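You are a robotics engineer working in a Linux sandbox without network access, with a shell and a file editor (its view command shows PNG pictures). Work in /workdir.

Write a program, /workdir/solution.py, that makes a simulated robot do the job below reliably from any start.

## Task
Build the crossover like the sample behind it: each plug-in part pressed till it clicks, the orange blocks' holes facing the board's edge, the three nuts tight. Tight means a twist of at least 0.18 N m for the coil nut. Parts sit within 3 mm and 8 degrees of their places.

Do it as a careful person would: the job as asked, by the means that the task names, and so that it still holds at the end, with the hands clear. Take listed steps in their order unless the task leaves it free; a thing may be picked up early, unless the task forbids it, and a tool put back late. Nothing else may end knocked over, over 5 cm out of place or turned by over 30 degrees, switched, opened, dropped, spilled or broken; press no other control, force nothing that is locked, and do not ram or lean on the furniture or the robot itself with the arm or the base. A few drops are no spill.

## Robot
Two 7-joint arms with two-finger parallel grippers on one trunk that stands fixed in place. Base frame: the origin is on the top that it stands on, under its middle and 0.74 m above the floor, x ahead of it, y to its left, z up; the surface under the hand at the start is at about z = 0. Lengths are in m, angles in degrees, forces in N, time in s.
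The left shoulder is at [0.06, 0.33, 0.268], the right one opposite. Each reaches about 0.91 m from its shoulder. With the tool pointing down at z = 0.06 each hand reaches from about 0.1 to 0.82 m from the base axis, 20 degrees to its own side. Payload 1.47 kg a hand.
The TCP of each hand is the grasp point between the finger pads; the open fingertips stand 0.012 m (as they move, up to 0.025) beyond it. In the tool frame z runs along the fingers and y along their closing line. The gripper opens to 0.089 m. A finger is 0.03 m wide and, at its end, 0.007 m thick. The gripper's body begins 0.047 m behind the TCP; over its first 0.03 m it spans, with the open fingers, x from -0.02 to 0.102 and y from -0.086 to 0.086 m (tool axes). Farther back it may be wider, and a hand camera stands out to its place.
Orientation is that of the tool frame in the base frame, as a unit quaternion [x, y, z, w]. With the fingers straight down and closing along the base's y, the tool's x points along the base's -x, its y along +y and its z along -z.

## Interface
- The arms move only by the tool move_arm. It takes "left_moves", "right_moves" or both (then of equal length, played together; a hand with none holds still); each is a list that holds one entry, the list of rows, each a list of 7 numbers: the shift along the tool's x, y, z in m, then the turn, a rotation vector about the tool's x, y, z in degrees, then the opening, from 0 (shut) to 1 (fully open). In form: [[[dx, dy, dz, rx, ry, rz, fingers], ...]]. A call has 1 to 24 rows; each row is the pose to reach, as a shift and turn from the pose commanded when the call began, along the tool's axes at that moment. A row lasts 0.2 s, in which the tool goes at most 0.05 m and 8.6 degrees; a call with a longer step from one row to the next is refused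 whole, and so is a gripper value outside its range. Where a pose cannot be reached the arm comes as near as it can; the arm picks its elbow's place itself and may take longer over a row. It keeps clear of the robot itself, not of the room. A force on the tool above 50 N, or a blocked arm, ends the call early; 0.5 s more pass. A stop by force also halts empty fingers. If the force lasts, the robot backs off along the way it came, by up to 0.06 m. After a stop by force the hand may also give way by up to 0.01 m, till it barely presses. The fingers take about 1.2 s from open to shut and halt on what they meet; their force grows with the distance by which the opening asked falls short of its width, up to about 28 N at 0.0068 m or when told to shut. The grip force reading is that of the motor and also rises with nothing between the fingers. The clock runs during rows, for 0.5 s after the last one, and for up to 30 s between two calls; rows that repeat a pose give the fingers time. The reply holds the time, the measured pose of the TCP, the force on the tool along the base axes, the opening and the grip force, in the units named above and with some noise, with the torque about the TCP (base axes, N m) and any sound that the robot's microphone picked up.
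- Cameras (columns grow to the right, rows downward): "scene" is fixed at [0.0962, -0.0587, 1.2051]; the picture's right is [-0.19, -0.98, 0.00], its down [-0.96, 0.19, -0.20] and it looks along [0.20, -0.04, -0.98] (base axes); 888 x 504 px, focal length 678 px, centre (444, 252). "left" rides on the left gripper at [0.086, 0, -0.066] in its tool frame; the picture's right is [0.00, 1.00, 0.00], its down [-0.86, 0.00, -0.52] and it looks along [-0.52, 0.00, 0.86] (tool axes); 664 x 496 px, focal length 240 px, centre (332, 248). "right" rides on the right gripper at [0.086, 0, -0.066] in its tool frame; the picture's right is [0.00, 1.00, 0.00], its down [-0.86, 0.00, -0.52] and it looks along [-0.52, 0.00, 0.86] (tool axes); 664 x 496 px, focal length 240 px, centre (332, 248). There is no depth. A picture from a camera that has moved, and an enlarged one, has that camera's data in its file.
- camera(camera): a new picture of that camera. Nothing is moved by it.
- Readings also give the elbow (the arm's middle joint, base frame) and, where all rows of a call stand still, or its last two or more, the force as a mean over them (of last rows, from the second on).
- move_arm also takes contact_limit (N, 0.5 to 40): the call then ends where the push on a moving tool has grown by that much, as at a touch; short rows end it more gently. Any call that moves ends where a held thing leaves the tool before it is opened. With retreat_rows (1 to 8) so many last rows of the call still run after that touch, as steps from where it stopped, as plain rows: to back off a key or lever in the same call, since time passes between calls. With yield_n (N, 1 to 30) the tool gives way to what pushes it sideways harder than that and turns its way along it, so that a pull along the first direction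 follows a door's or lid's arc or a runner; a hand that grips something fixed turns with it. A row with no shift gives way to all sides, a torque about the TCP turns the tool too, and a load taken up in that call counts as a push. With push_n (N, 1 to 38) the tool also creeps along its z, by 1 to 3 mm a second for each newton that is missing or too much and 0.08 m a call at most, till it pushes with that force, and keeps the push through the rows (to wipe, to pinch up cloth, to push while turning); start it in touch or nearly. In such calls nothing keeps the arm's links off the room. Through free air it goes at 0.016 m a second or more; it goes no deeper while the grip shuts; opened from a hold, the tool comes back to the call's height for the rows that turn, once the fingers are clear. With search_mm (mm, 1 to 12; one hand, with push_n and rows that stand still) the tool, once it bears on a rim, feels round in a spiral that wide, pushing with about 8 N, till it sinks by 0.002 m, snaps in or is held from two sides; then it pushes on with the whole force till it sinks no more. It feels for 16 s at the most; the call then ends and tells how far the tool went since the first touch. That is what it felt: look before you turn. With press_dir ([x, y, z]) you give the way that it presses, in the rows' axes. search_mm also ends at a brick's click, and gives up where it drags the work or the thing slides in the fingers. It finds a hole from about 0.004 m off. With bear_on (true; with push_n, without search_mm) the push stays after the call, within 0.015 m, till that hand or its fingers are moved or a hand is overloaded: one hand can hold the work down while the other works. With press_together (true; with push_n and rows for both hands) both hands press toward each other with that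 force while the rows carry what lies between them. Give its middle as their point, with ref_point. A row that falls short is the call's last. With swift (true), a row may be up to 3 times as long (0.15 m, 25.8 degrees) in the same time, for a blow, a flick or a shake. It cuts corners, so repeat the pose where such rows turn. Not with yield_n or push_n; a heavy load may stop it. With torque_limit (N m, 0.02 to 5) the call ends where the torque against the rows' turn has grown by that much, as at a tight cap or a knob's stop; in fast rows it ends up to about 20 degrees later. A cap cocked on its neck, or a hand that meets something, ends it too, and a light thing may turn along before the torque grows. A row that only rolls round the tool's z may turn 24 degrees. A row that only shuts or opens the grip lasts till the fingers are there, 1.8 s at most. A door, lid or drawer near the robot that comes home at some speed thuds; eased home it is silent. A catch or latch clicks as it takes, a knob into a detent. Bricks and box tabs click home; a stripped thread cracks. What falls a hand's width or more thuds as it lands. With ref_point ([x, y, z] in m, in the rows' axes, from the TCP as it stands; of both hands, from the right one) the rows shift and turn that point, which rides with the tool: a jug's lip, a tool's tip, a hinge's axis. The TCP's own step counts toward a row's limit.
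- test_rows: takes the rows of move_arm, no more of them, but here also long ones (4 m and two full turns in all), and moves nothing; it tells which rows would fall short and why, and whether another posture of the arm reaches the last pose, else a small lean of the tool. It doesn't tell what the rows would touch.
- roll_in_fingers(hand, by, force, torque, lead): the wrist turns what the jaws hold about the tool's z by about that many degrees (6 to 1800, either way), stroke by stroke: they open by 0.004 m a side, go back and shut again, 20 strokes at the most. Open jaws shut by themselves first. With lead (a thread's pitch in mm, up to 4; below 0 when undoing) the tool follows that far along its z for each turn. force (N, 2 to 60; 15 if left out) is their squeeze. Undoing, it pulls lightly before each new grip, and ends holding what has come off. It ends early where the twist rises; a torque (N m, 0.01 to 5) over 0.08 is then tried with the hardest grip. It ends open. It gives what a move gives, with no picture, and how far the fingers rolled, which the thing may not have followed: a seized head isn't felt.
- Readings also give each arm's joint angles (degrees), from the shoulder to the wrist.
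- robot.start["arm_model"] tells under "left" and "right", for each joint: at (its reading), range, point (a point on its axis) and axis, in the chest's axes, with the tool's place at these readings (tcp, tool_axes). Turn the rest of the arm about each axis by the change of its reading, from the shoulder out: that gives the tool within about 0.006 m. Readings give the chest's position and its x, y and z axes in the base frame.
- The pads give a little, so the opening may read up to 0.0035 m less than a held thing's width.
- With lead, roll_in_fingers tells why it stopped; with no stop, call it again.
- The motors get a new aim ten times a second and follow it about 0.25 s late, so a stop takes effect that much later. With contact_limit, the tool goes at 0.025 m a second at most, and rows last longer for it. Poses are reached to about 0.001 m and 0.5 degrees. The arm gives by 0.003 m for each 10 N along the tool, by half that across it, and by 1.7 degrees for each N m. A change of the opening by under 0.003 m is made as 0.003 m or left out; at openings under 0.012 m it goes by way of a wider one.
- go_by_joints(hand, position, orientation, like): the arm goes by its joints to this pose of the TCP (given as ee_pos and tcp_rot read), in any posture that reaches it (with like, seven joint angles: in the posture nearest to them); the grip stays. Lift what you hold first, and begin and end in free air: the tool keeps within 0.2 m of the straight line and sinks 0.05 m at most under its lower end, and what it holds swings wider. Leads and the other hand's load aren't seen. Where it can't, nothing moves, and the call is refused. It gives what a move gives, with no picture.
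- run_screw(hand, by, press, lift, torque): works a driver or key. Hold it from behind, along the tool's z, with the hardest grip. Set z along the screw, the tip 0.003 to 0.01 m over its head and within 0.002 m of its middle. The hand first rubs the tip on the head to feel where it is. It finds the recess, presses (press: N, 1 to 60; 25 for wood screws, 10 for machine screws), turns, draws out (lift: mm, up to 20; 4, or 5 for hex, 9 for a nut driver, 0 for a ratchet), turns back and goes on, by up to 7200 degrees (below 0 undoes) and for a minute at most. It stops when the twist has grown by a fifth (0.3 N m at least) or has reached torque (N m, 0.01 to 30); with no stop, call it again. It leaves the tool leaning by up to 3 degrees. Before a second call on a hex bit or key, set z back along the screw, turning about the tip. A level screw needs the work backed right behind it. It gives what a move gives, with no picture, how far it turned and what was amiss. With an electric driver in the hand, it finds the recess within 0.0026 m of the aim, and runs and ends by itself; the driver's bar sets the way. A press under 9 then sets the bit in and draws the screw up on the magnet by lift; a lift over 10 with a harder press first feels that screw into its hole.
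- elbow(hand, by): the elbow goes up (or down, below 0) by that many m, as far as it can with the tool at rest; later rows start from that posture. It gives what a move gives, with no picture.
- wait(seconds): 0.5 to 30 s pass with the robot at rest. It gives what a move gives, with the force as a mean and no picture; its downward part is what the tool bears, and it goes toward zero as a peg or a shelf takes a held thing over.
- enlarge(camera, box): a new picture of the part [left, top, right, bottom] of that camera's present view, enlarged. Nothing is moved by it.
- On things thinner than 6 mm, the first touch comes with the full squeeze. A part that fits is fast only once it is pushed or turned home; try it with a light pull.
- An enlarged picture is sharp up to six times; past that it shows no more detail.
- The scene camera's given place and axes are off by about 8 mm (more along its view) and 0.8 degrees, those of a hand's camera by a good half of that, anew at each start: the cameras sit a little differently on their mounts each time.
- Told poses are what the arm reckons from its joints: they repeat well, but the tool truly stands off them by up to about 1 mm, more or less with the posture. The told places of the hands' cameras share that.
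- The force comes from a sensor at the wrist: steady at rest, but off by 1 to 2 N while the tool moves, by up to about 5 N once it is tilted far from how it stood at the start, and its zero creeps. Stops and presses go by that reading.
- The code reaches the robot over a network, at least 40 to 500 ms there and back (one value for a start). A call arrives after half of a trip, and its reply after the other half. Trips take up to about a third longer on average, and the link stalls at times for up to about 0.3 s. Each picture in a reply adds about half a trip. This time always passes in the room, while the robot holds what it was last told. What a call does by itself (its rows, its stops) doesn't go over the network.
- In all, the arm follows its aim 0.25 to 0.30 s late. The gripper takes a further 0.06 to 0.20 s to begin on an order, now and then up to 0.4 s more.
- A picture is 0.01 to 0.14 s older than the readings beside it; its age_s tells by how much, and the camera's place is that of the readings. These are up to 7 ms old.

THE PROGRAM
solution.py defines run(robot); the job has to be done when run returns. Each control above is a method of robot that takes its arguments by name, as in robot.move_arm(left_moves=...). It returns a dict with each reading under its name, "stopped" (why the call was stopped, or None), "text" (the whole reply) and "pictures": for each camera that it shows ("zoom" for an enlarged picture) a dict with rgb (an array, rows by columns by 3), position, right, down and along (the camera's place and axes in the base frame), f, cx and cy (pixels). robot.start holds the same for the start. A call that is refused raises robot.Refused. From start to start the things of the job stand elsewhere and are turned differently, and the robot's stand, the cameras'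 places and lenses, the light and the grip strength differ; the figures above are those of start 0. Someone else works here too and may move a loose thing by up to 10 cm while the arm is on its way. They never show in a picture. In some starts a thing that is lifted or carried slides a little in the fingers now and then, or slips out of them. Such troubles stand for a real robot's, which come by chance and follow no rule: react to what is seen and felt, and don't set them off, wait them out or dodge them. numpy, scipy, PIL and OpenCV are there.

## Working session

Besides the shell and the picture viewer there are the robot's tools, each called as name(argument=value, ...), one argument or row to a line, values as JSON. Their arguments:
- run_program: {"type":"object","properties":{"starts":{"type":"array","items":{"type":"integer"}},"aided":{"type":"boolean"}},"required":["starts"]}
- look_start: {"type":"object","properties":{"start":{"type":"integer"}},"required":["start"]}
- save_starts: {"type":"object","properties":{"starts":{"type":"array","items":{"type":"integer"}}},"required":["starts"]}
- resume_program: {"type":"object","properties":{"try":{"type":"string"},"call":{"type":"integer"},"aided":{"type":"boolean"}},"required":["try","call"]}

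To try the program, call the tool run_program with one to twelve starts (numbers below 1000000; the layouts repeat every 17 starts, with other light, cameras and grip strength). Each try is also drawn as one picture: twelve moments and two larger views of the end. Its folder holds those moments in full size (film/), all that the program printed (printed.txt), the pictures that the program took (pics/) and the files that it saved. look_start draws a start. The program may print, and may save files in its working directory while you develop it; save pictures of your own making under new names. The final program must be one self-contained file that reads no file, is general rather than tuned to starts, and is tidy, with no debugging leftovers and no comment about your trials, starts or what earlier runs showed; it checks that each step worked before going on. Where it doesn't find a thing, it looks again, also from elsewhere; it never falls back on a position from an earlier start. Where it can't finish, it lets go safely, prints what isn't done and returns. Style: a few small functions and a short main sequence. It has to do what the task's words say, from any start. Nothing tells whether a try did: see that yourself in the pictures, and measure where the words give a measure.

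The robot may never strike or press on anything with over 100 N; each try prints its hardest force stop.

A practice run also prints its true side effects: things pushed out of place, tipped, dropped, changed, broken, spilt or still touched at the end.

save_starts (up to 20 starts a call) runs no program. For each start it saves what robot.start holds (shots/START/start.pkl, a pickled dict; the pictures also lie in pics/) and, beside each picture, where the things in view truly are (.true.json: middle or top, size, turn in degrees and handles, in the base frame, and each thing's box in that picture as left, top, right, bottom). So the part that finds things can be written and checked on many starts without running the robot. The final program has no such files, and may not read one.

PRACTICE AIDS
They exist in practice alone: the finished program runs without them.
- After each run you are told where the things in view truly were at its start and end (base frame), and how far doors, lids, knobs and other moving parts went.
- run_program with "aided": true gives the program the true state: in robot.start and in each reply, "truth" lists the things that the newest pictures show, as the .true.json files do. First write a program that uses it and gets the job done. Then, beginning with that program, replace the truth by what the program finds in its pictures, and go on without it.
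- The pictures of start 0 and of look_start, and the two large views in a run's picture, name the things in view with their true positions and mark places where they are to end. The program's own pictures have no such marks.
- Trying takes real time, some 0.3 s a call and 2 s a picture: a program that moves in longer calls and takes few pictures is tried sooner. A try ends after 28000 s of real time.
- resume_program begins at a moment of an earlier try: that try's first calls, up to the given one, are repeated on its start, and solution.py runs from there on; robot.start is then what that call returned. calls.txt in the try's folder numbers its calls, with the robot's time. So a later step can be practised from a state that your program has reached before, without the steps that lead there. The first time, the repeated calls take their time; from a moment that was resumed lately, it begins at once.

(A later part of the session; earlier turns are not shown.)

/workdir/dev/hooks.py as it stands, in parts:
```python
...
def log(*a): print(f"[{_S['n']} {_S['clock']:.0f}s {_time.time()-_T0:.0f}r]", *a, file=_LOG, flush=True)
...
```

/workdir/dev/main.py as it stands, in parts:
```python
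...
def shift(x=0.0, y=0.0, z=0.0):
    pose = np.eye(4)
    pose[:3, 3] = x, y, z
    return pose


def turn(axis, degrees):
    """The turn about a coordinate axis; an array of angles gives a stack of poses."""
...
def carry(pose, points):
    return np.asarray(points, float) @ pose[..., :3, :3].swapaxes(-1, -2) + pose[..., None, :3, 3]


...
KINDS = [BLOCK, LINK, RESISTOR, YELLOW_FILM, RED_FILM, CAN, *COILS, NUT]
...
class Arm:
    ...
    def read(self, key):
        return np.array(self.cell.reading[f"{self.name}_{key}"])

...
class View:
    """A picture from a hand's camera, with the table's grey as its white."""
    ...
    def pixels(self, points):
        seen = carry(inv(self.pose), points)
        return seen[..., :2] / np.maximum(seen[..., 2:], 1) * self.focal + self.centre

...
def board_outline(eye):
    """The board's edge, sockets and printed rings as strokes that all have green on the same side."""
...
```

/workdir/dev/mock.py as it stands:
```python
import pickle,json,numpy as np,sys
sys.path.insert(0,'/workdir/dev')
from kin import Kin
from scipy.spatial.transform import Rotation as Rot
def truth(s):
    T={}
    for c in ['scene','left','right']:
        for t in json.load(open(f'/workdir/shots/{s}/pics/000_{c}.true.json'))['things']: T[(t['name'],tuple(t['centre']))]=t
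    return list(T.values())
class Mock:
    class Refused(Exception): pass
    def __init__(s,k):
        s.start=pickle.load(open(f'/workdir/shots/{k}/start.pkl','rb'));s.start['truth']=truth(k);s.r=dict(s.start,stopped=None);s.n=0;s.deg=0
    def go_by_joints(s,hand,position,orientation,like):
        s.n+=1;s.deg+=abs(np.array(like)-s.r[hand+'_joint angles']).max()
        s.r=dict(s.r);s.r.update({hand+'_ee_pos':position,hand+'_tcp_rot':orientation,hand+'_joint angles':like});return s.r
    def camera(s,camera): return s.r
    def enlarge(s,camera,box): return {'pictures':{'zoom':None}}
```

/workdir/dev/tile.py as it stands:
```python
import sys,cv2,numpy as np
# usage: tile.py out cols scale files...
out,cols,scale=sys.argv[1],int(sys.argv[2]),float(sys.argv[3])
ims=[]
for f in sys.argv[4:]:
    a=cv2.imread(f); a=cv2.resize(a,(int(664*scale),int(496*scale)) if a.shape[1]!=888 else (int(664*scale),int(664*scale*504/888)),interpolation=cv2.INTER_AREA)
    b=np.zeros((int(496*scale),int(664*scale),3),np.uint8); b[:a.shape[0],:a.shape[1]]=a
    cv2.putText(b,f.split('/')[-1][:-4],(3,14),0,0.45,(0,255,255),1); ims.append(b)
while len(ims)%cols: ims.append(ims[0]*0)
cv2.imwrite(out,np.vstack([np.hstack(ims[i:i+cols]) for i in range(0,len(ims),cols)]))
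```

```bash
cd /workdir && cut -c1-230 runs/020_start17/log.txt | grep -v '^ *File\|^    \|Traceback'
```

```text
[18 30s 34r] calibrate left 4 [ -0.1  -3.8 -12.5   0.1  -0.1  -0. ] [ 254.2 -121.3    9.6] x-88.7 top[0. 0. 1.]
[52 99s 104r] calibrate right 4 [ 2.7  0.1  6.9 -0.4  0.1  0. ] [ 253.1 -120.4    9.6] x-89.4 top[0. 0. 1.]
[64 118s 125r] survey 19 [('coil', 273, 144), ('coil', 276, 169), ('coil', 372, 68), ('coil', 404, 270), ('large', 119, -129), ('level', 351, -582), ('medium', 184, 86), ('power', 153, -378), ('power', 428, 181), ('power', 480, 57
[64 118s 125r] == fill yellow film capacitor [-12. -12.] try 0
[69 126s 133r]   likely [10.8  8.8]
[69 126s 133r] inspected [ 371.3 -348.     9. ] x159.2 top[0.4 0.9 0. ] flips 1 [('film capa', array([-0.3, -1. , -0. ]), 159.0, 90)]
[69 126s 135r] plan 1.3s right SHIFT tilt 0 w 31/47 to [ 400. -340.] q [ -2. -17.  -1. 159.  -1.  37.  18.]
[77 140s 147r]   held [ 0.4 -0.  17.9] trim [-0.2 -0.1  0.3] d [ 0.4 -0.   0.  -0.1] score 0.64 w 30.7 [('film capa', array([ 0.2, -0.6,  0.3]), 159.0, 90)]
[87 156s 163r]   likely [10.7  8.7]
[87 156s 163r] inspected [ 400.6 -339.1    9. ] x24.2 top[-0.4  0.9 -0. ] flips 1 [('film capa', array([ 0.4, -0.9, -0. ]), -156.0, 90)]
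[87 156s 164r] plan 0.4s right FLIP tilt 60 w 38/54 to [ 400. -340.] q [-63. -23.  97. 155. -53.  47. 144.]
[98 174s 174r]   held [-9.2  2.8 21.1] trim [-0.1  0.3 -0.5] d [0.  2.8 0.  0.1] score 0.49 w 38.1 [('film capa', array([2.7, 0.3, 0.7]), -156.0, 90)]
[111 194s 192r]   likely [9.7 8.6]
[111 194s 192r] inspected [ 400.6 -340.5   15.5] x68.5 top[0. 0. 1.] flips 0 [('film capa', array([-0.6, -0.5,  0.5]), -111.0, 0)]
[111 194s 193r] plan 0.2s right FIT tilt 0 w 38/54 to [ 241.  -108.6] q [-39. -15.  38. 153.  14.  39.   9.]
[119 207s 201r]   held [ 0.4 -0.1 17.4] trim [ 0.  -0.1  0.1] d [ 0.4 -0.1  0.   0.1] score 0.68 w 38.1 [('film capa', array([-0.7, -0.6,  0.7]), -111.0, 0)]
[123 213s 207r]   seat [ 241.1 -108.7   25. ] x90.7 top[0. 0. 1.] score 0.67
[125 215s 209r]   held [ 0.1 -0.  17.4] trim [ 0.2 -0.2  0. ] d [-0.3  0.1  0.   0.4] score 0.71 w 38.1 [('film capa', array([ 0.8, -0.6,  0.3]), -89.0, 0)]
[128 220s 215r]   seat [ 241.  -108.7   24.9] x90.7 top[0. 0. 1.] score 0.61
[134 227s 222r]   steered [-0.47, 0.48, 0.19, 0.3, 0.26, -0.17] trim [ 0.  -0.2  0. ]
[135 229s 226r]    . move_arm right 9 [ 240.9 -108.7   43.4] F [0.3, 0.5, 0.7] w38.1 j7 47 ['stopped in row 7 (right hand): touch']
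[135 229s 226r]   entered 1.0886638395036314
[136 231s 229r]    . move_arm right 22 [ 240.9 -108.5   43.4] F [0.2, -0.1, 1.7] w38.1 j7 47 ['stopped in row 7 (right hand): touch']
[137 234s 233r]    . move_arm right 33 [ 240.9 -108.8   41.6] F [1.3, 0.5, -1.5] w38.1 j7 47 ['heard: snap', 'stopped in row 11 (right hand): touch']
[137 234s 233r]   pressed True
[139 237s 235r] == fill terminal block [-122.  -70.] try 0
[145 246s 249r]   likely [11.3  9.3  7.3  5.8]
[145 246s 249r] inspected [ 106.5 -242.1   11. ] x-88.8 top[0. 0. 1.] flips 0 [('terminal ', array([ 0.5, -0.9,  0. ]), -88.0, 0)]
[145 246s 250r] plan 0.8s right SHIFT tilt 20 w 24/40 to [260.  80.] q [116. -40. -65. 163. 156. -51.  78.]
[153 263s 264r] REFUSED go_by_joints it found no way there; nothing moved {'position': [0.11, -0.24, 0.1], 'like': [116.45, -40.43, -64.82, 162.73, 155.79, -51.14, 78.0]}
[154 265s 266r] REFUSED go_by_joints it found no way there; nothing moved {'position': [0.11, -0.24, 0.1], 'like': [116.45, -40.43, -64.82, 162.73, 155.79, -51.14, 78.0]}
[155 266s 267r] REFUSED go_by_joints it found no way there; nothing moved {'position': [0.11, -0.24, 0.1], 'like': [116.45, -40.43, -64.82, 162.73, 155.79, -51.14, 78.0]}
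[156 268s 269r] REFUSED go_by_joints it found no way there; nothing moved {'position': [0.11, -0.24, 0.1], 'like': [116.45, -40.43, -64.82, 162.73, 155.79, -51.14, 78.0]}
[156 268s 269r] TROUBLE the arm refused every way
[156 268s 269r] == fill terminal block [-70. -70.] try 0
[169 286s 291r]   likely [11.8  9.8  7.9  5.9]
[169 286s 291r] inspected [ 279.2 -322.8   11. ] x-100.8 top[0. 0. 1.] flips 0 [('terminal ', array([-1.2, -0.2,  0. ]), -101.0, 0)]
[169 286s 291r] plan 0.4s left SHIFT tilt 40 w 16/32 to [ 400. -340.] q [-68.  35.  -2. 101. -66.  20.  90.]
[177 303s 309r]   held [-6.8  0.9 21.2] trim [-0.9 -1.   0.5] d [-0.1  0.9 -0.1 -2.6] score 0.60 w 15.9 [('terminal ', array([-0.1, -1.2,  0.6]), -101.0, 0)]
[193 332s 342r]   likely [11.8  9.8  7.8  6.3]
[193 332s 342r] inspected [ 400.2 -339.7   11. ] x-55.3 top[0. 0. 1.] flips 0 [('terminal ', array([-0.2, -0.3,  0. ]), -56.0, 0)]
[193 332s 342r] plan 0.1s right FIT tilt 0 w 24/40 to [182.4 -51.4] q [-41. -15.  40. 153.  16.  40. -48.]
[201 346s 356r]   held [-0.3  0.3 22.7] trim [ 0.3 -0.4  0.2] d [-0.3  0.3 -0.   0.5] score 0.64 w 24.1 [('terminal ', array([ 0.2, -0.6,  0.5]), -55.0, 0)]
[205 352s 365r]   seat [181.5 -51.7  20.4] x-89.3 top[0. 0. 1.] score 0.68
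[207 354s 368r]   held [ 3.1  0.4 22.7] trim [-0.2 -0.  -0.1] d [ 3.5  0.1  0.  -4.3] score 0.50 w 24.1 [('terminal ', array([-2.6, -0.5, -2.7]), -90.0, 0)]
[210 359s 374r]   seat [181.6 -51.4  20.6] x-89.3 top[0. 0. 1.] score 0.61
[212 362s 377r]   steered [0.08, -0.18, 0.82, -0.12, 0.08, -0.04] trim [ 0.1 -0.4 -0.2]
[213 363s 379r]    . move_arm right 9 [178.7 -50.9  52. ] F [0.2, 0.4, -0.1] w24.1 j7 69 ['stopped in row 3 (right hand): touch']
[216 365s 383r]   held [ 0.1  0.1 25.6] trim [-0.1 -0.4  0.1] d [-3.1 -0.3  0.   4.8] score 0.63 w 24.1 [('terminal ', array([ 0.3, -1.1,  0.2]), -93.0, 0)]
[218 367s 386r]   seat [181.8 -51.5  20.5] x-89.3 top[0. 0. 1.] score 0.61
[224 374s 395r]   steered [0.14, -0.2, -0.26, 0.1, -0.13, 0.06] trim [-0.1 -0.4  0.1]
[225 377s 398r]    . move_arm right 9 [182.  -51.4  47.3] F [0.5, 0.4, 0.9] w24.1 j7 64 ['stopped in row 7 (right hand): touch']
[225 377s 398r]   entered 1.144782299442202
[226 379s 402r]    . move_arm right 22 [182.1 -51.7  46.3] F [0.9, 1.2, -2.2] w24.1 j7 64 ['heard: snap', 'stopped in row 7 (right hand): touch']
[226 379s 402r]   pressed True
[228 382s 405r] == fill terminal block [-18. -70.] try 0
[235 394s 420r]   likely [11.7  9.7  7.7  6.7]
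[235 394s 420r] inspected [ 295.6 -365.6    8. ] x-166.9 top[-0.2  1.   0. ] flips 1 [('terminal ', array([-0.6, -0.4,  0. ]), -167.0, 90)]
[235 394s 420r] plan 0.3s left FLIP tilt 60 w 24/40 to [ 280. -360.] q [ -75.   41.    3.   92. -158.   14.  159.]
[250 419s 440r]   held [-7.8  1.8 26.4] trim [-0.6 -1.   0.6] d [ 0.   1.8  0.1 -0.4] score 0.61 w 24.1 [('terminal ', array([ 0.7, -0.2, -0.4]), -167.0, 90)]
[277 461s 478r]   likely [13.7  9.7  9.6  7.7]
[277 461s 478r] inspected [ 279.3 -360.7   11. ] x-32.0 top[0. 0. 1.] flips 0 [('terminal ', array([-0.3, -0.3,  0. ]), -32.0, 0)]
[277 461s 478r] plan 0.2s right FIT tilt 0 w 24/40 to [ 182.5 -103.5] q [ 77. -27. -69. 150. 144. -46. -21.]
[285 476s 491r]   held [ 0.5  0.2 22.7] trim [ 0.5  0.7 -0.1] d [ 0.5  0.2 -0.   0.3] score 0.71 w 24.1 [('terminal ', array([ 1. , -0.8, -0.3]), -32.0, 0)]
[303 506s 527r]   seat [ 183.  -103.5   20.3] x-89.4 top[0. 0. 1.] score 0.72
[305 508s 530r]   held [ 0.8  0.3 22.7] trim [ 0.9  0.4 -0.4] d [0.4 0.  0.  0.2] score 0.74 w 24.1 [('terminal ', array([ 1.8, -1.6, -0.7]), -90.0, 0)]
[308 513s 535r]   seat [ 183.  -103.5   20.5] x-89.4 top[0. 0. 1.] score 0.68
[310 516s 538r]   steered [-0.06, 0.05, -0.37, 0.13, -0.06, 0.04] trim [ 1.1  0.2 -0.1]
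[311 518s 540r]    . move_arm right 9 [ 184.4 -103.2   49.1] F [-0.3, 0.4, 0.3] w24.1 j7 -84 ['stopped in row 5 (right hand): touch']
[314 520s 544r]   held [ 0.8  0.4 22.7] trim [ 0.8  0.6 -0.4] d [-0.   0.1 -0.  -0.6] score 0.61 w 24.1 [('terminal ', array([ 1.3, -1.2, -0.9]), -89.0, 0)]
[316 522s 546r]   seat [ 182.9 -103.4   20.6] x-89.4 top[0. 0. 1.] score 0.68
[322 529s 553r]   steered [0.14, -0.61, 0.26, 0.14, 0.16, -0.06] trim [ 0.8  0.6 -0.4]
[323 530s 555r]    . move_arm right 9 [ 184.4 -104.2   49.1] F [-0.3, 0.2, 0.6] w24.1 j7 -84 ['stopped in row 4 (right hand): touch']
[326 533s 558r]   held [ 0.7  0.4 22.9] trim [1.  0.3 0.1] d [-0.1 -0.   0.   0.3] score 0.60 w 24.1 [('terminal ', array([ 1.3, -1.2,  0.3]), -90.0, 0)]
[328 534s 560r]   seat [ 182.9 -103.4   20.2] x-89.4 top[0. 0. 1.] score 0.68
[330 537s 563r]   steered [0.24, -0.05, 0.46, 0.19, 0.11, 0.2] trim [1.  0.2 0.2]
[331 539s 565r]    . move_arm right 9 [ 184.4 -104.3   48.8] F [-0.5, 0.6, -0.7] w24.1 j7 -85 ['stopped in row 5 (right hand): touch']
[334 542s 569r]   held [ 0.7  0.3 22.9] trim [ 1.   0.3 -0.1] d [-0.  -0.1 -0.  -0.1] score 0.60 w 24.1 [('terminal ', array([ 1.2, -1.4, -0.2]), -89.0, 0)]
[335 543s 570r] TROUBLE the terminal block does not go into its place
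<run_path>.Trouble: the terminal block does not go into its place

During handling of the above exception, another exception occurred:

RuntimeError: holding

[335 543s 570r] END [('terminal block', False, 1), ('terminal block', False, 1), ('level link', False, 0), ('power resistor', False, 0), ('power resistor', False, 0), ('red film capacitor', False, 0), ('round capacitor', False, 0)
```

```bash
cd /workdir && ls runs/020_start17/o03* && python dev/tile.py view/a.png 2 1 runs/020_start17/o0326_held.jpg runs/020_start17/o0328_board.jpg runs/020_start17/o0216_held.jpg runs/020_start17/o0218_board.jpg
```

```text
runs/020_start17/o0303_board.jpg
runs/020_start17/o0305_held.jpg
runs/020_start17/o0308_board.jpg
runs/020_start17/o0314_held.jpg
runs/020_start17/o0316_board.jpg
runs/020_start17/o0326_held.jpg
runs/020_start17/o0328_board.jpg
runs/020_start17/o0334_held.jpg
```

View /workdir/view/a.png

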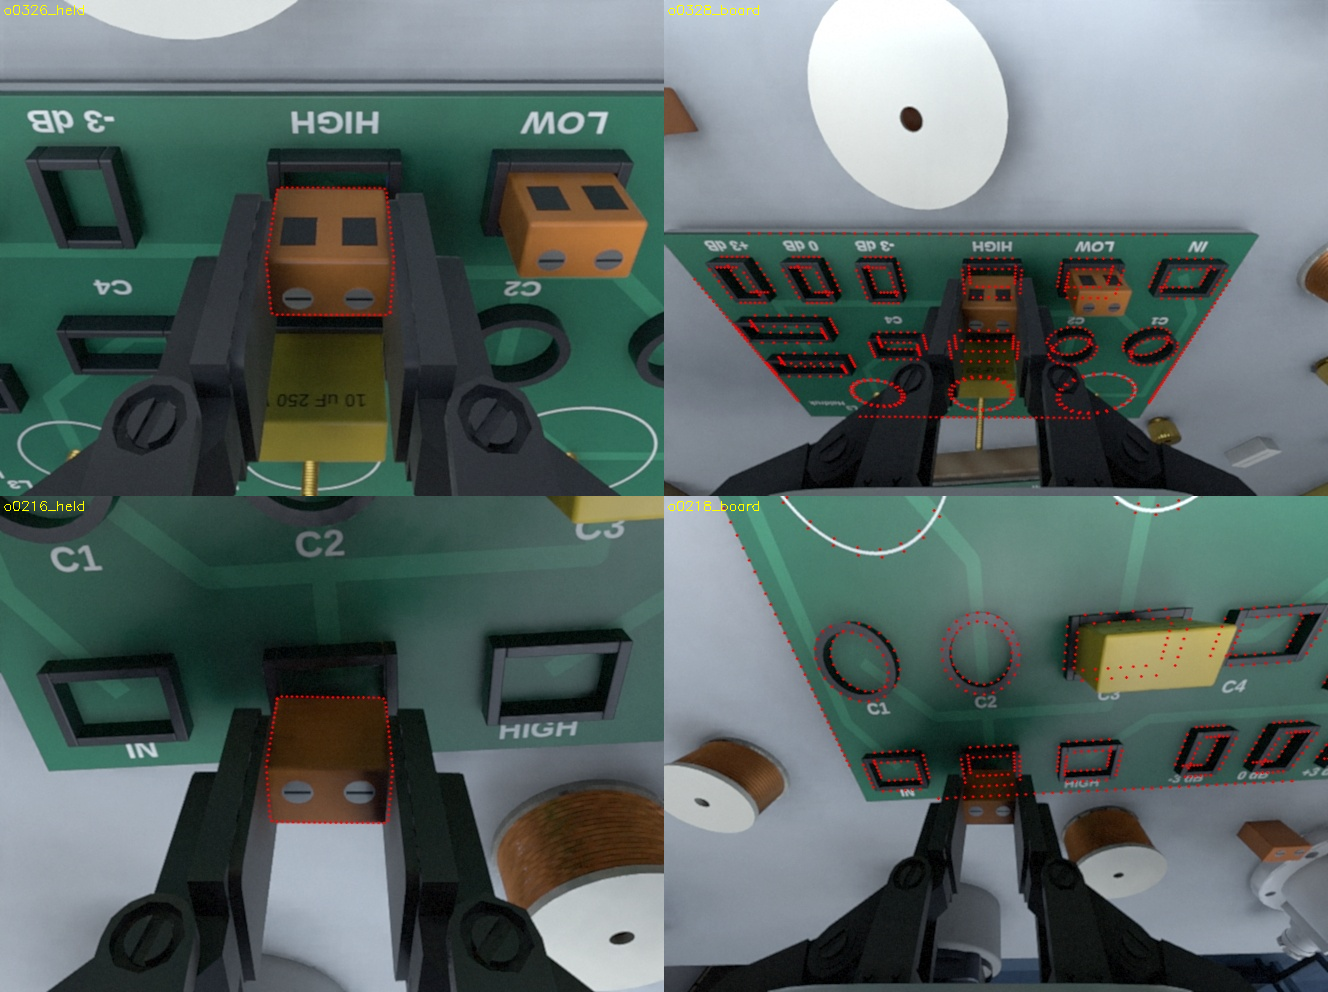

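```bash
cd /workdir && cat > dev/t28.py <<'E'
import sys,time,pickle;sys.path.insert(0,'/workdir/dev')
exec(open('/workdir/dev/main.py').read());np.set_printoptions(precision=2,suppress=True,linewidth=200)
class A: pass
def load(f):
    raw,focal,centre,told,mount,white,tool,opening,kn,pose,r=pickle.load(open(f,'rb'))
    v=View.__new__(View);v.raw,v.focal,v.centre,v.told=raw,focal,centre,told;v.arm=A();v.arm.mount=mount;v.arm.white=white
    return v,tool,[k for k in KINDS if k.name==kn][0],pose,r
def draw(v,sets,S=2):
    a=np.ascontiguousarray(np.uint8(255*(v.raw[...,::-1]/255)**.5));a=cv2.resize(a,None,fx=S,fy=S,interpolation=cv2.INTER_CUBIC)
    for pts,c in sets:
        for p in (v.pixels(pts)+.5)*S-.5:
            if abs(p).max()<5000: cv2.circle(a,tuple(np.int32(p*16)),20,c,-1,cv2.LINE_AA,4)
    return a
if __name__=='__main__':
    v,tool,k,pose,r=load('runs/020_start17/d0326.pkl')
    seat=shift(182.9,-103.4,20.6)@turn('z',-89.4);b=seat@shift(18,70,-11)
    print(tool,r[0],v.focal,v.centre)
    a=draw(v,[(carry(b,board_outline((inv(b)@v.pose)[:3,3])[:,0]),(0,0,255)),(carry(r[0],k.corners),(255,0,0))])
    cv2.imwrite('view/a.png',a[:700])
E
python dev/t28.py
```

```text
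[[  -1.     -0.01    0.    183.32]
 [  -0.01    1.     -0.01 -104.08]
 [  -0.     -0.01   -1.     53.59]
 [   0.      0.      0.      1.  ]] [[   0.      1.     -0.    182.69]
 [  -1.      0.      0.01 -103.85]
 [   0.01    0.      1.     30.68]
 [   0.      0.      0.      1.  ]] 537.6 [342.7 125.2]
```

View /workdir/view/a.png

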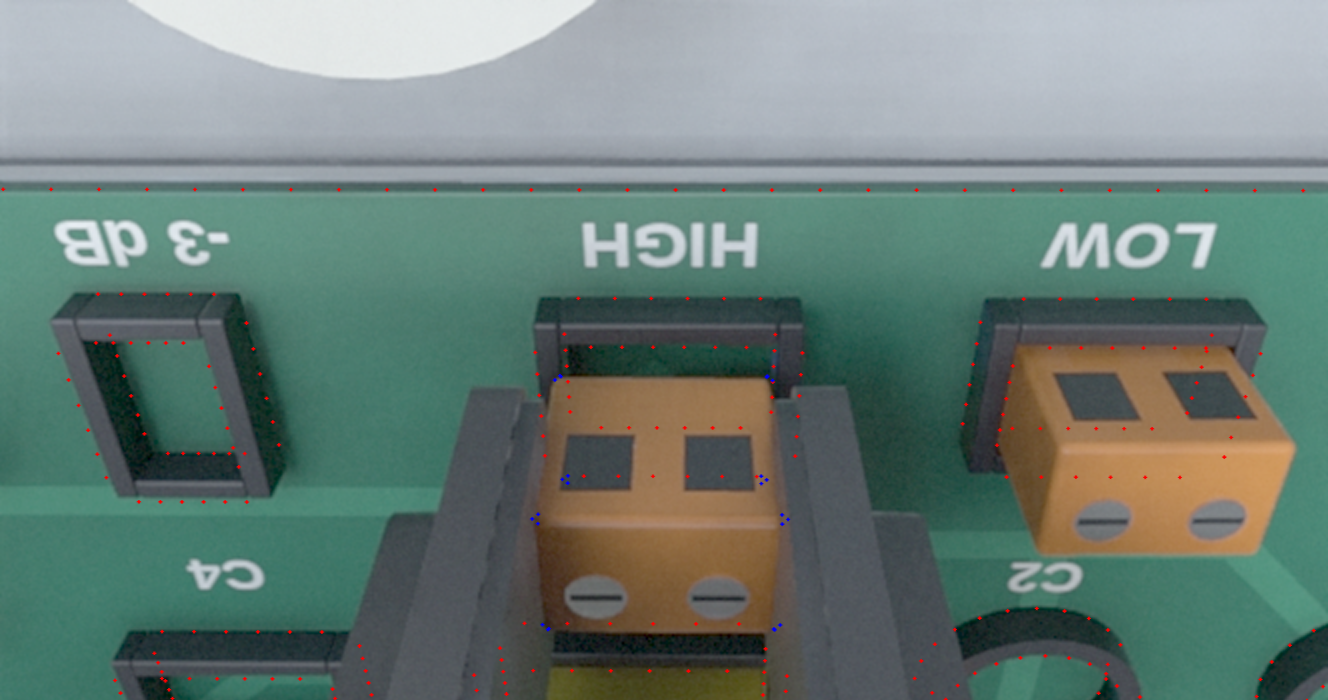

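```bash
cd /workdir && cat > dev/ins.py <<'E'
import sys,re,glob
for f in sorted(glob.glob(f'/workdir/runs/{sys.argv[1]}*/log.txt')):
    print('#',f[14:-8]);name='';held=seat=None
    for l in open(f):
        if '== fill' in l: name=l.split('fill ')[1].split(' [')[0][:14];n=l.split()[0]
        elif ' held ' in l: held=l
        elif ' seat ' in l: seat=l
        elif 'steered' in l: st=l
        elif 'move_arm' in l and ' 9 [' in l:
            num=lambda s:[float(x) for x in re.findall(r'-?\d+\.?\d*',s)]
            h=num(held.split('held')[1].split('trim')[0]);s=num(seat.split('seat')[1].split('x')[0]);t=num(st.split('trim')[1]);e=num(st.split('steered')[1].split('trim')[0]);p=num(l.split(' 9 ')[1].split('F')[0])
            tr=re.search(r'array\((.*?)\)',held)
            print(l.split()[0],name,'h %.1f'%(p[2]-t[2]-h[2]-s[2]),'held',h,'err',e[:2],e[5],'true',tr and tr.group(1).replace(' ',''))
        elif 'TROUBLE' in l: print('  ',l.split()[0],name,l.split('TROUBLE')[1].strip()[:80])
        elif 'pressed False' in l or 'DEVIATES' in l or 'left the tool' in l or 'thud' in l: print('  ',l.strip()[:150])
E
python dev/ins.py 020
```

```text
# 020_start17
[135 yellow film ca h 1.1 held [0.1, -0.0, 17.4] err [-0.47, 0.48] -0.17 true [0.8,-0.6,0.3]
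   [156 terminal block the arm refused every way
[213 terminal block h 8.9 held [3.1, 0.4, 22.7] err [0.08, -0.18] -0.04 true [-2.6,-0.5,-2.7]
[225 terminal block h 1.1 held [0.1, 0.1, 25.6] err [0.14, -0.2] 0.06 true [0.3,-1.1,0.2]
[311 terminal block h 6.0 held [0.8, 0.3, 22.7] err [-0.06, 0.05] 0.04 true [1.8,-1.6,-0.7]
[323 terminal block h 6.2 held [0.8, 0.4, 22.7] err [0.14, -0.61] -0.06 true [1.3,-1.2,-0.9]
[331 terminal block h 5.5 held [0.7, 0.4, 22.9] err [0.24, -0.05] 0.2 true [1.3,-1.2,0.3]
   [335 terminal block the terminal block does not go into its place
# 020_start18
[89 terminal block h 1.5 held [0.9, -0.2, 22.8] err [0.02, 0.07] -0.01 true [1.2,-0.2,-0.4]
[151 red film capac h 1.3 held [0.1, 0.3, 21.1] err [-0.08, 0.41] -0.06 true [-0.1,-0.2,1.]
[247 round capacito h 1.3 held [1.3, -0.5, 12.7] err [-0.0, -0.58] -0.21 true [-1.2,0.7,-0.2]
   [255 power resistor found no way to bring the power resistor to its place
[314 power resistor h 4.9 held [1.1, -0.2, 22.2] err [0.01, -0.07] -0.07 true [-0.3,-1.2,-0.3]
[358 terminal block h 9.0 held [2.8, 0.5, 22.7] err [-0.43, -0.4] -0.04 true [-1.5,-0.4,-2.9]
[370 terminal block h 5.1 held [0.9, 0.0, 25.7] err [-0.62, -0.91] 0.15 true [0.5,-0.3,0.6]
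[382 terminal block h 1.2 held [0.8, 0.1, 25.7] err [0.2, -0.69] -0.25 true [-0.6,-0.2,0.6]
[441 level link h 5.7 held [-0.7, -0.4, 23.3] err [-0.08, 0.18] 0.09 true [1.2,0.2,0.8]
[449 level link h 5.5 held [-0.9, -0.5, 23.3] err [0.2, 0.11] -0.34 true [0.8,0.8,0.3]
[457 level link h 5.7 held [-0.9, -0.5, 23.3] err [-0.04, 0.17] 0.02 true [0.6,0.9,0.]
   [461 level link the level link does not go into its place
# 020_start19
   [113 power resistor the power resistor is no longer there
   [118 terminal block found no way to bring the terminal block to its place
[171 terminal block h 7.0 held [0.8, -0.6, 22.7] err [-0.79, 0.09] -0.1 true [-0.7,-1.,-0.5]
[183 terminal block h 4.3 held [-0.0, -0.6, 23.7] err [-1.25, 0.45] -0.31 true [0.5,-0.7,0.7]
[193 terminal block h 1.1 held [-0.1, -0.7, 23.7] err [0.0, -0.05] 0.1 true [0.1,-0.6,1.]
   [226 round capacito the round capacitor is no longer there
   [292 terminal block found no way to bring the terminal block to its place
   [369 round capacito the arm refused every way
# 020_start23
[126 yellow film ca h 1.4 held [0.1, -0.2, 17.4] err [-0.05, -0.43] 0.31 true [-1.4,0.4,0.3]
   [139 round capacito found no free way for the arm
   [159 power resistor found no power resistor where one seemed to be
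[231 terminal block h 0.9 held [0.2, -0.1, 22.7] err [-0.54, 0.82] -0.21 true [-1.3,-0.1,0.4]
[302 power resistor h 0.9 held [-0.1, -0.0, 22.2] err [-0.3, -0.7] -0.04 true [-0.7,-0.2,0.6]
[359 round capacito h 4.6 held [-0.3, 0.9, 12.7] err [-0.04, 0.22] -0.1 true [-0.7,0.5,0.1]
[369 round capacito h 5.0 held [0.2, 0.9, 12.7] err [0.01, 0.21] -0.13 true [-1.,0.5,0.9]
[377 round capacito h 0.8 held [-0.0, -0.2, 12.7] err [0.03, -0.14] 0.01 true [-0.7,0.3,0.4]
[411 terminal block h 1.8 held [0.7, -0.3, 22.7] err [-0.41, 0.14] -0.01 true [-0.2,2.1,-0.4]
[446 terminal block h 1.8 held [0.6, -0.5, 22.8] err [-0.1, 0.37] -0.11 true [-1.3,-0.4,-0.4]
[503 level link h 5.6 held [0.2, 0.4, 23.3] err [-0.2, 0.19] -0.3 true None
   [517 817s 861r]   pressed False
[595 red film capac h 1.9 held [0.6, -0.4, 21.1] err [-0.73, -0.23] -0.05 true [-0.4,1.7,-0.7]
   [606 round capacito found no free way for the arm
   [668 power resistor the fingers met something on their way to the power resistor
   [712 power resistor the fingers met something on their way to the power resistor
   [740 round capacito found no free way for the arm
   [801 small coil the arm refused every way
```

```bash
cd /workdir && grep -n "contact_limit\": 9\|contact_limit=9\|contact_limit': 9" runs/020_start17/calls.txt | cut -c1-60 | tail -4; tail -8 runs/020_start17/calls.txt | cut -c1-150; tail -8 runs/020_start18/calls.txt | cut -c1-100; grep -A22 '^\[48[0-9] \|^\[49[0-9] ' runs/020_start23/log.txt | cut -c1-200 | head -30
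```

```text
328 534.8 s camera
329 536.0 s move_arm
330 537.4 s wait
331 539.1 s move_arm
332 540.2 s move_arm
333 541.5 s wait
334 541.7 s enlarge
335 543.2 s move_arm
454 634.3 s camera
455 635.3 s move_arm
456 636.4 s wait
457 638.1 s move_arm
458 639.0 s move_arm
459 640.1 s wait
460 640.2 s enlarge
461 641.5 s move_arm
[487 778s 813r]   held [ 0.1  0.3 23.3] trim [1.4 0.6 1.3] d [ 0.1  0.3 -0.  -0.8] score 0.85 w 20.8 []
[491 783s 821r]   seat [208.9 -34.6  20.4] x100.2 top[0. 0. 1.] score 0.75
[493 785s 824r]   held [ 0.2  0.4 23.3] trim [0.  0.8 1.2] d [0.  0.1 0.  0.7] score 0.76 w 20.8 []
[496 790s 830r]   seat [208.5 -34.7  20.1] x100.2 top[0. 0. 1.] score 0.73
[502 797s 838r]   steered [-0.2, 0.19, -0.57, 0.23, 0.16, -0.3] trim [-0.1  0.8  1. ]
[503 799s 841r]    . move_arm left 9 [208.9 -33.3  50. ] F [0.7, 0.6, 0.7] w20.8 j7 76 ['stopped in row 6 (left hand): touch']
[506 801s 845r]   held [-0.2  0.3 23.3] trim [0.3 0.9 1.4] d [-0.3 -0.1 -0.   0.1] score 0.72 w 20.8 []
[508 803s 847r]   seat [208.9 -34.6  19.9] x100.2 top[0. 0. 1.] score 0.74
[514 810s 853r]   steered [-0.86, -0.28, 0.4, -0.04, 0.26, -0.06] trim [0.3 0.9 1.4]
[515 812s 856r]   entered -0.7054129629652373
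[516 814s 858r]    . move_arm left 22 [208.3 -34.2  43.9] F [0.8, 1.0, 0.7] w20.8 j7 77 ['stopped in row 8 (left hand): touch']
[517 817s 861r]    . move_arm left 33 [208.3 -33.8  43.4] F [0.6, 0.4, -0.1] w20.8 j7 77 ['stopped in row 10 (left hand): touch']
[517 817s 861r]   pressed False
[519 820s 863r] == fill red film capacitor [ 45. -12.] try 0
[525 828s 873r]   likely [10.8  8.8]
[525 828s 873r] inspected [ 507. -384.    7.] x63.7 top[ 0.9 -0.4  0. ] flips 1 [('film capa', array([-1., -0., -0.]), 64.0, 90)]
[525 828s 873r] plan 0.7s right SHIFT tilt 0 w 27/43 to [ 340. -320.] q [  2.   8.  -9. 132.   2.  40.  18.]
[533 842s 884r]   held [ 0.6 -0.2 20.1] trim [ 1.1 -0.6  0. ] d [ 0.6 -0.2 -0.  -0. ] score 0.70 w 27.2 [('film capa', array([-1.6,  0. ,  0.1]), 63.0, 90)]
[543 857s 903r]   likely [10.9  8.9]
[543 857s 903r] inspected [ 341.8 -319.2    7. ] x153.8 top[0.4 0.9 0. ] flips 1 [('film capa', array([-0.8, -0.8, -0. ]), 154.0, 90)]
[543 857s 903r] plan 0.3s right FLIP tilt 60 w 27/43 to [ 340. -280.] q [ 82.  32. -54. 129. -11.  80. 144.]
[556 878s 919r]   held [-9.7  2.6 25.1] trim [ 0.1 -0.8 -0.7] d [-0.2  2.6 -0.3 -0.4] score 0.53 w 26.8 [('film capa', array([ 1.8, -1.3, -0.2]), 154.0, 90)]
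[571 902s 939r]   likely [10.8  8.8  6.2  5.8]
[571 902s 939r] inspected [ 339.6 -281.1   12.5] x154.4 top[0. 0. 1.] flips 0 [('film capa', array([0.4, 1.1, 0.5]), -26.0, 0)]
[571 902s 940r] plan 0.2s left FIT tilt 0 w 27/43 to [215.9 -90.3] q [-67.  48.   2.  67.  -2.  64.  51.]
[579 915s 948r]   held [ 0.4 -0.4 21.1] trim [ 1.6 -0.4  1.3] d [ 0.4 -0.4  0.  -0.8] score 0.67 w 26.8 [('film capa', array([0.2, 1.9, 0. ]), -26.0, 0)]
```

```bash
cd /workdir && grep -A14 'fill level' runs/020_start23/log.txt | cut -c1-200 | head -12;  grep -A14 'fill level' runs/020_start18/log.txt | cut -c1-200 | head -12; ls runs/020_start23/o04[5-9]* runs/020_start18/o04* | tr '\n' ' '; ls runs/020_start23/pics | wc -l
```

```text
[449 718s 755r] == fill level link [ 42. -68.] try 0
[454 724s 763r]   likely [9.8]
[454 724s 763r] inspected [ 319.9 -429.6    6.5] x160.5 top[0.3 0.9 0. ] flips 1 []
[454 724s 763r] plan 0.4s right FLIP tilt 60 w 21/37 to [ 340. -280.] q [ 15.   8.   3. 145. -45.  78. 159.]
[464 741s 778r]   held [-8.8  1.7 27.8] trim [ 0.  -0.4 -0.5] d [ 0.1  1.7  0.2 -0.8] score 0.41 w 20.8 []
[477 762s 800r]   likely [9.5]
[477 762s 800r] inspected [ 340.6 -280.6   10.5] x25.7 top[0. 0. 1.] flips 0 []
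[477 762s 800r] plan 0.3s left FIT tilt 0 w 21/37 to [210.2 -33.1] q [-67.  48.   2.  67.  -2.  64.   0.]
[487 778s 813r]   held [ 0.1  0.3 23.3] trim [1.4 0.6 1.3] d [ 0.1  0.3 -0.  -0.8] score 0.85 w 20.8 []
[491 783s 821r]   seat [208.9 -34.6  20.4] x100.2 top[0. 0. 1.] score 0.75
[493 785s 824r]   held [ 0.2  0.4 23.3] trim [0.  0.8 1.2] d [0.  0.1 0.  0.7] score 0.76 w 20.8 []
[496 790s 830r]   seat [208.5 -34.7  20.1] x100.2 top[0. 0. 1.] score 0.73
[385 546s 589r] == fill level link [ 42. -68.] try 0
[391 556s 597r]   likely [9.5]
[391 556s 597r] inspected [ 506.8 -300.8    6.5] x83.3 top[ 1.  -0.1  0. ] flips 1 [('level lin', array([0.2, 0.8, 0.5]), -7.0, 90)]
[391 556s 598r] plan 0.4s right FLIP tilt 60 w 21/37 to [ 380. -340.] q [ -23.   23.   -0.  123.   60.   74. -147.]
[404 575s 613r]   held [-9.  -1.9 27.4] trim [ 0.2 -0.5 -0.5] d [-0.1 -1.9 -0.1  0.6] score 0.54 w 20.9 [('level lin', array([ 2.7,  0.2, -0.1]), -126.0, 90)]
[417 594s 632r]   likely [9.4]
[417 594s 632r] inspected [ 379.7 -340.8   10.5] x82.3 top[0. 0. 1.] flips 0 [('level lin', array([ 0.3, -0.2,  0.5]), -7.0, 90)]
[417 594s 632r] plan 0.2s right FIT tilt 0 w 21/37 to [ 231.9 -141.7] q [ -1. -16.  -1. 157.  -0.  39.   6.]
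[425 605s 641r]   held [-0.4  0.1 23.3] trim [0.3 0.6 0.3] d [-0.4  0.1 -0.  -0.9] score 0.76 w 21.3 [('level lin', array([0.2, 0. , 1. ]), -7.0, 90)]
[429 610s 647r]   seat [ 231.6 -142.7   20.5] x179.9 top[0. 0. 1.] score 0.77
[431 611s 649r]   held [-0.7 -0.4 23.3] trim [0.2 0.1 0. ] d [-0.2 -0.5 -0.   0.1] score 0.77 w 21.3 [('level lin', array([1.2, 0.2, 0.8]), 90.0, 90)]
[434 615s 654r]   seat [ 231.3 -142.6   20.2] x179.9 top[0. 0. 1.] score 0.76
runs/020_start18/o0400_hover.jpg runs/020_start18/o0404_held.jpg runs/020_start18/o0421_hover.jpg runs/020_start18/o0425_held.jpg runs/020_start18/o0429_board.jpg runs/020_start18/o0431_held.jpg runs/020_start18/o0434_board.jpg runs/020_start18/o0444_held.jpg runs/020_start18/o0446_board.jpg runs/020_start18/o0452_held.jpg runs/020_start18/o0454_board.jpg runs/020_start18/o0460_held.jpg runs/020_start23/o0460_hover.jpg runs/020_start23/o0464_held.jpg runs/020_start23/o0483_hover.jpg runs/020_start23/o0487_held.jpg runs/020_start23/o0491_board.jpg runs/020_start23/o0493_held.jpg runs/020_start23/o0496_board.jpg 312
```

```bash
cd /workdir && cat > dev/t29.py <<'E'
import sys;sys.path.insert(0,'/workdir/dev')
from t28 import *
ims=[]
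for f in sys.argv[1:]:
    v,tool,k,pose,r=load(f);c=v.pixels(r[0][None,:3,3])[0];h=int(22*v.focal/norm(v.eye-r[0][:3,3]))
    a=np.uint8(255*(v.raw[...,::-1]/255)**.6);a=cv2.getRectSubPix(a,(2*h,2*h),tuple(map(float,c)));a=cv2.resize(a,(330,330),interpolation=cv2.INTER_CUBIC)
    cv2.putText(a,f[-17:],(3,14),0,.45,(0,255,255));ims.append(a)
while len(ims)%4: ims.append(0*ims[0])
cv2.imwrite('view/a.png',np.vstack([np.hstack(ims[i:i+4]) for i in range(0,len(ims),4)]))
E
python dev/t29.py runs/020_start18/d04{00,04,21,25,31}.pkl runs/020_start23/d04{60,64,83,87,93}.pkl
```

```text
(no output)
```

View /workdir/view/a.png

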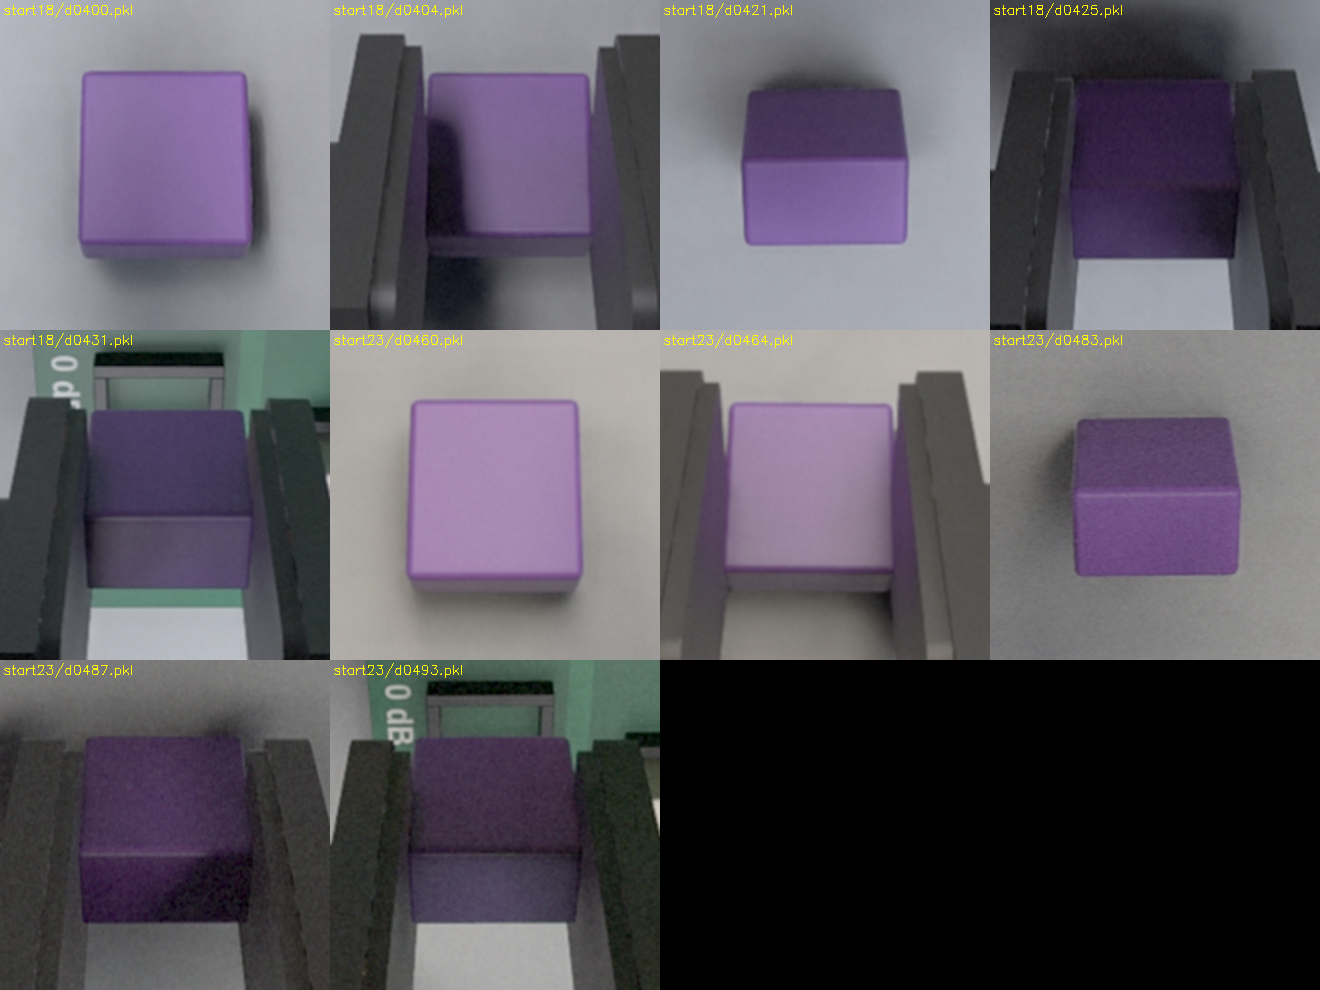

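```bash
cd /workdir && python - <<'E'
import sys;sys.path.insert(0,'dev')
from mock import *
for k in range(17):
    for t in truth(k):
        if 'link' in t['name']: print(k,{a:b for a,b in t.items() if a not in('box',)})
print([ (t['name'],t['size']) for t in truth(0)])
E
```

```text
0 {'name': 'level link', 'centre': [0.349, -0.585, 0.007], 'size': [0.013, 0.021, 0.021], 'yaw': -33.0, 'tilt': 90, 'foot_top_z': [0.0, 0.013]}
3 {'name': 'level link', 'centre': [0.465, -0.446, 0.007], 'size': [0.013, 0.021, 0.021], 'yaw': 94.0, 'tilt': 90, 'foot_top_z': [0.0, 0.013]}
[('crossover board', [0.3, 0.19, 0.052]), ('large coil', [0.058, 0.058, 0.032]), ('medium coil', [0.048, 0.048, 0.027]), ('small coil', [0.038, 0.038, 0.022]), ('coil nut', [0.026, 0.026, 0.017]), ('coil nut', [0.026, 0.026, 0.017]), ('coil nut', [0.026, 0.026, 0.017]), ('round capacitor', [0.025, 0.025, 0.042]), ('film capacitor', [0.038, 0.018, 0.031]), ('film capacitor', [0.027, 0.014, 0.025]), ('power resistor', [0.048, 0.012, 0.019]), ('power resistor', [0.048, 0.012, 0.019]), ('terminal block', [0.024, 0.016, 0.022]), ('terminal block', [0.024, 0.016, 0.022]), ('terminal block', [0.024, 0.016, 0.022]), ('level link', [0.013, 0.021, 0.021])]
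```

```bash
cd /workdir && ls runs/020_start18/pics | sed -n '1,4p'; ls runs/020_start18/pics | grep -c zoom; python - <<'E'
import glob,cv2,numpy as np
ims=[]
for d in ('020_start18','020_start23','020_start19','020_start17'):
  for f in sorted(glob.glob(f'runs/{d}/pics/*.png')):
    a=cv2.imread(f);h=cv2.cvtColor(a,cv2.COLOR_BGR2HSV)
    m=((h[...,0]>125)&(h[...,0]<150)&(h[...,1]>70)&(h[...,2]>40)).astype(np.uint8);m=cv2.morphologyEx(m,cv2.MORPH_OPEN,np.ones((5,5)))
    n,l,s,c=cv2.connectedComponentsWithStats(m)
    for i in range(1,n):
        if s[i,4]>900 and s[i,4]>0.5*s[i,2]*s[i,3]:
            r=int(max(s[i,2:4])*.8);p=cv2.resize(cv2.getRectSubPix(a,(2*r,2*r),tuple(map(float,c[i]))),(165,165),interpolation=cv2.INTER_CUBIC)
            p=np.uint8(255*(p/255)**.65);cv2.putText(p,d[-2:]+f.split('/')[-1][:-4],(2,12),0,.4,(0,255,255));ims.append(p)
print(len(ims));ims=ims[:48]
while len(ims)%8: ims.append(0*ims[0])
cv2.imwrite('view/a.png',np.vstack([np.hstack(ims[i:i+8]) for i in range(0,len(ims),8)]))
E
```

```text
000_left.json
000_left.png
000_right.json
000_right.png
92
42
```

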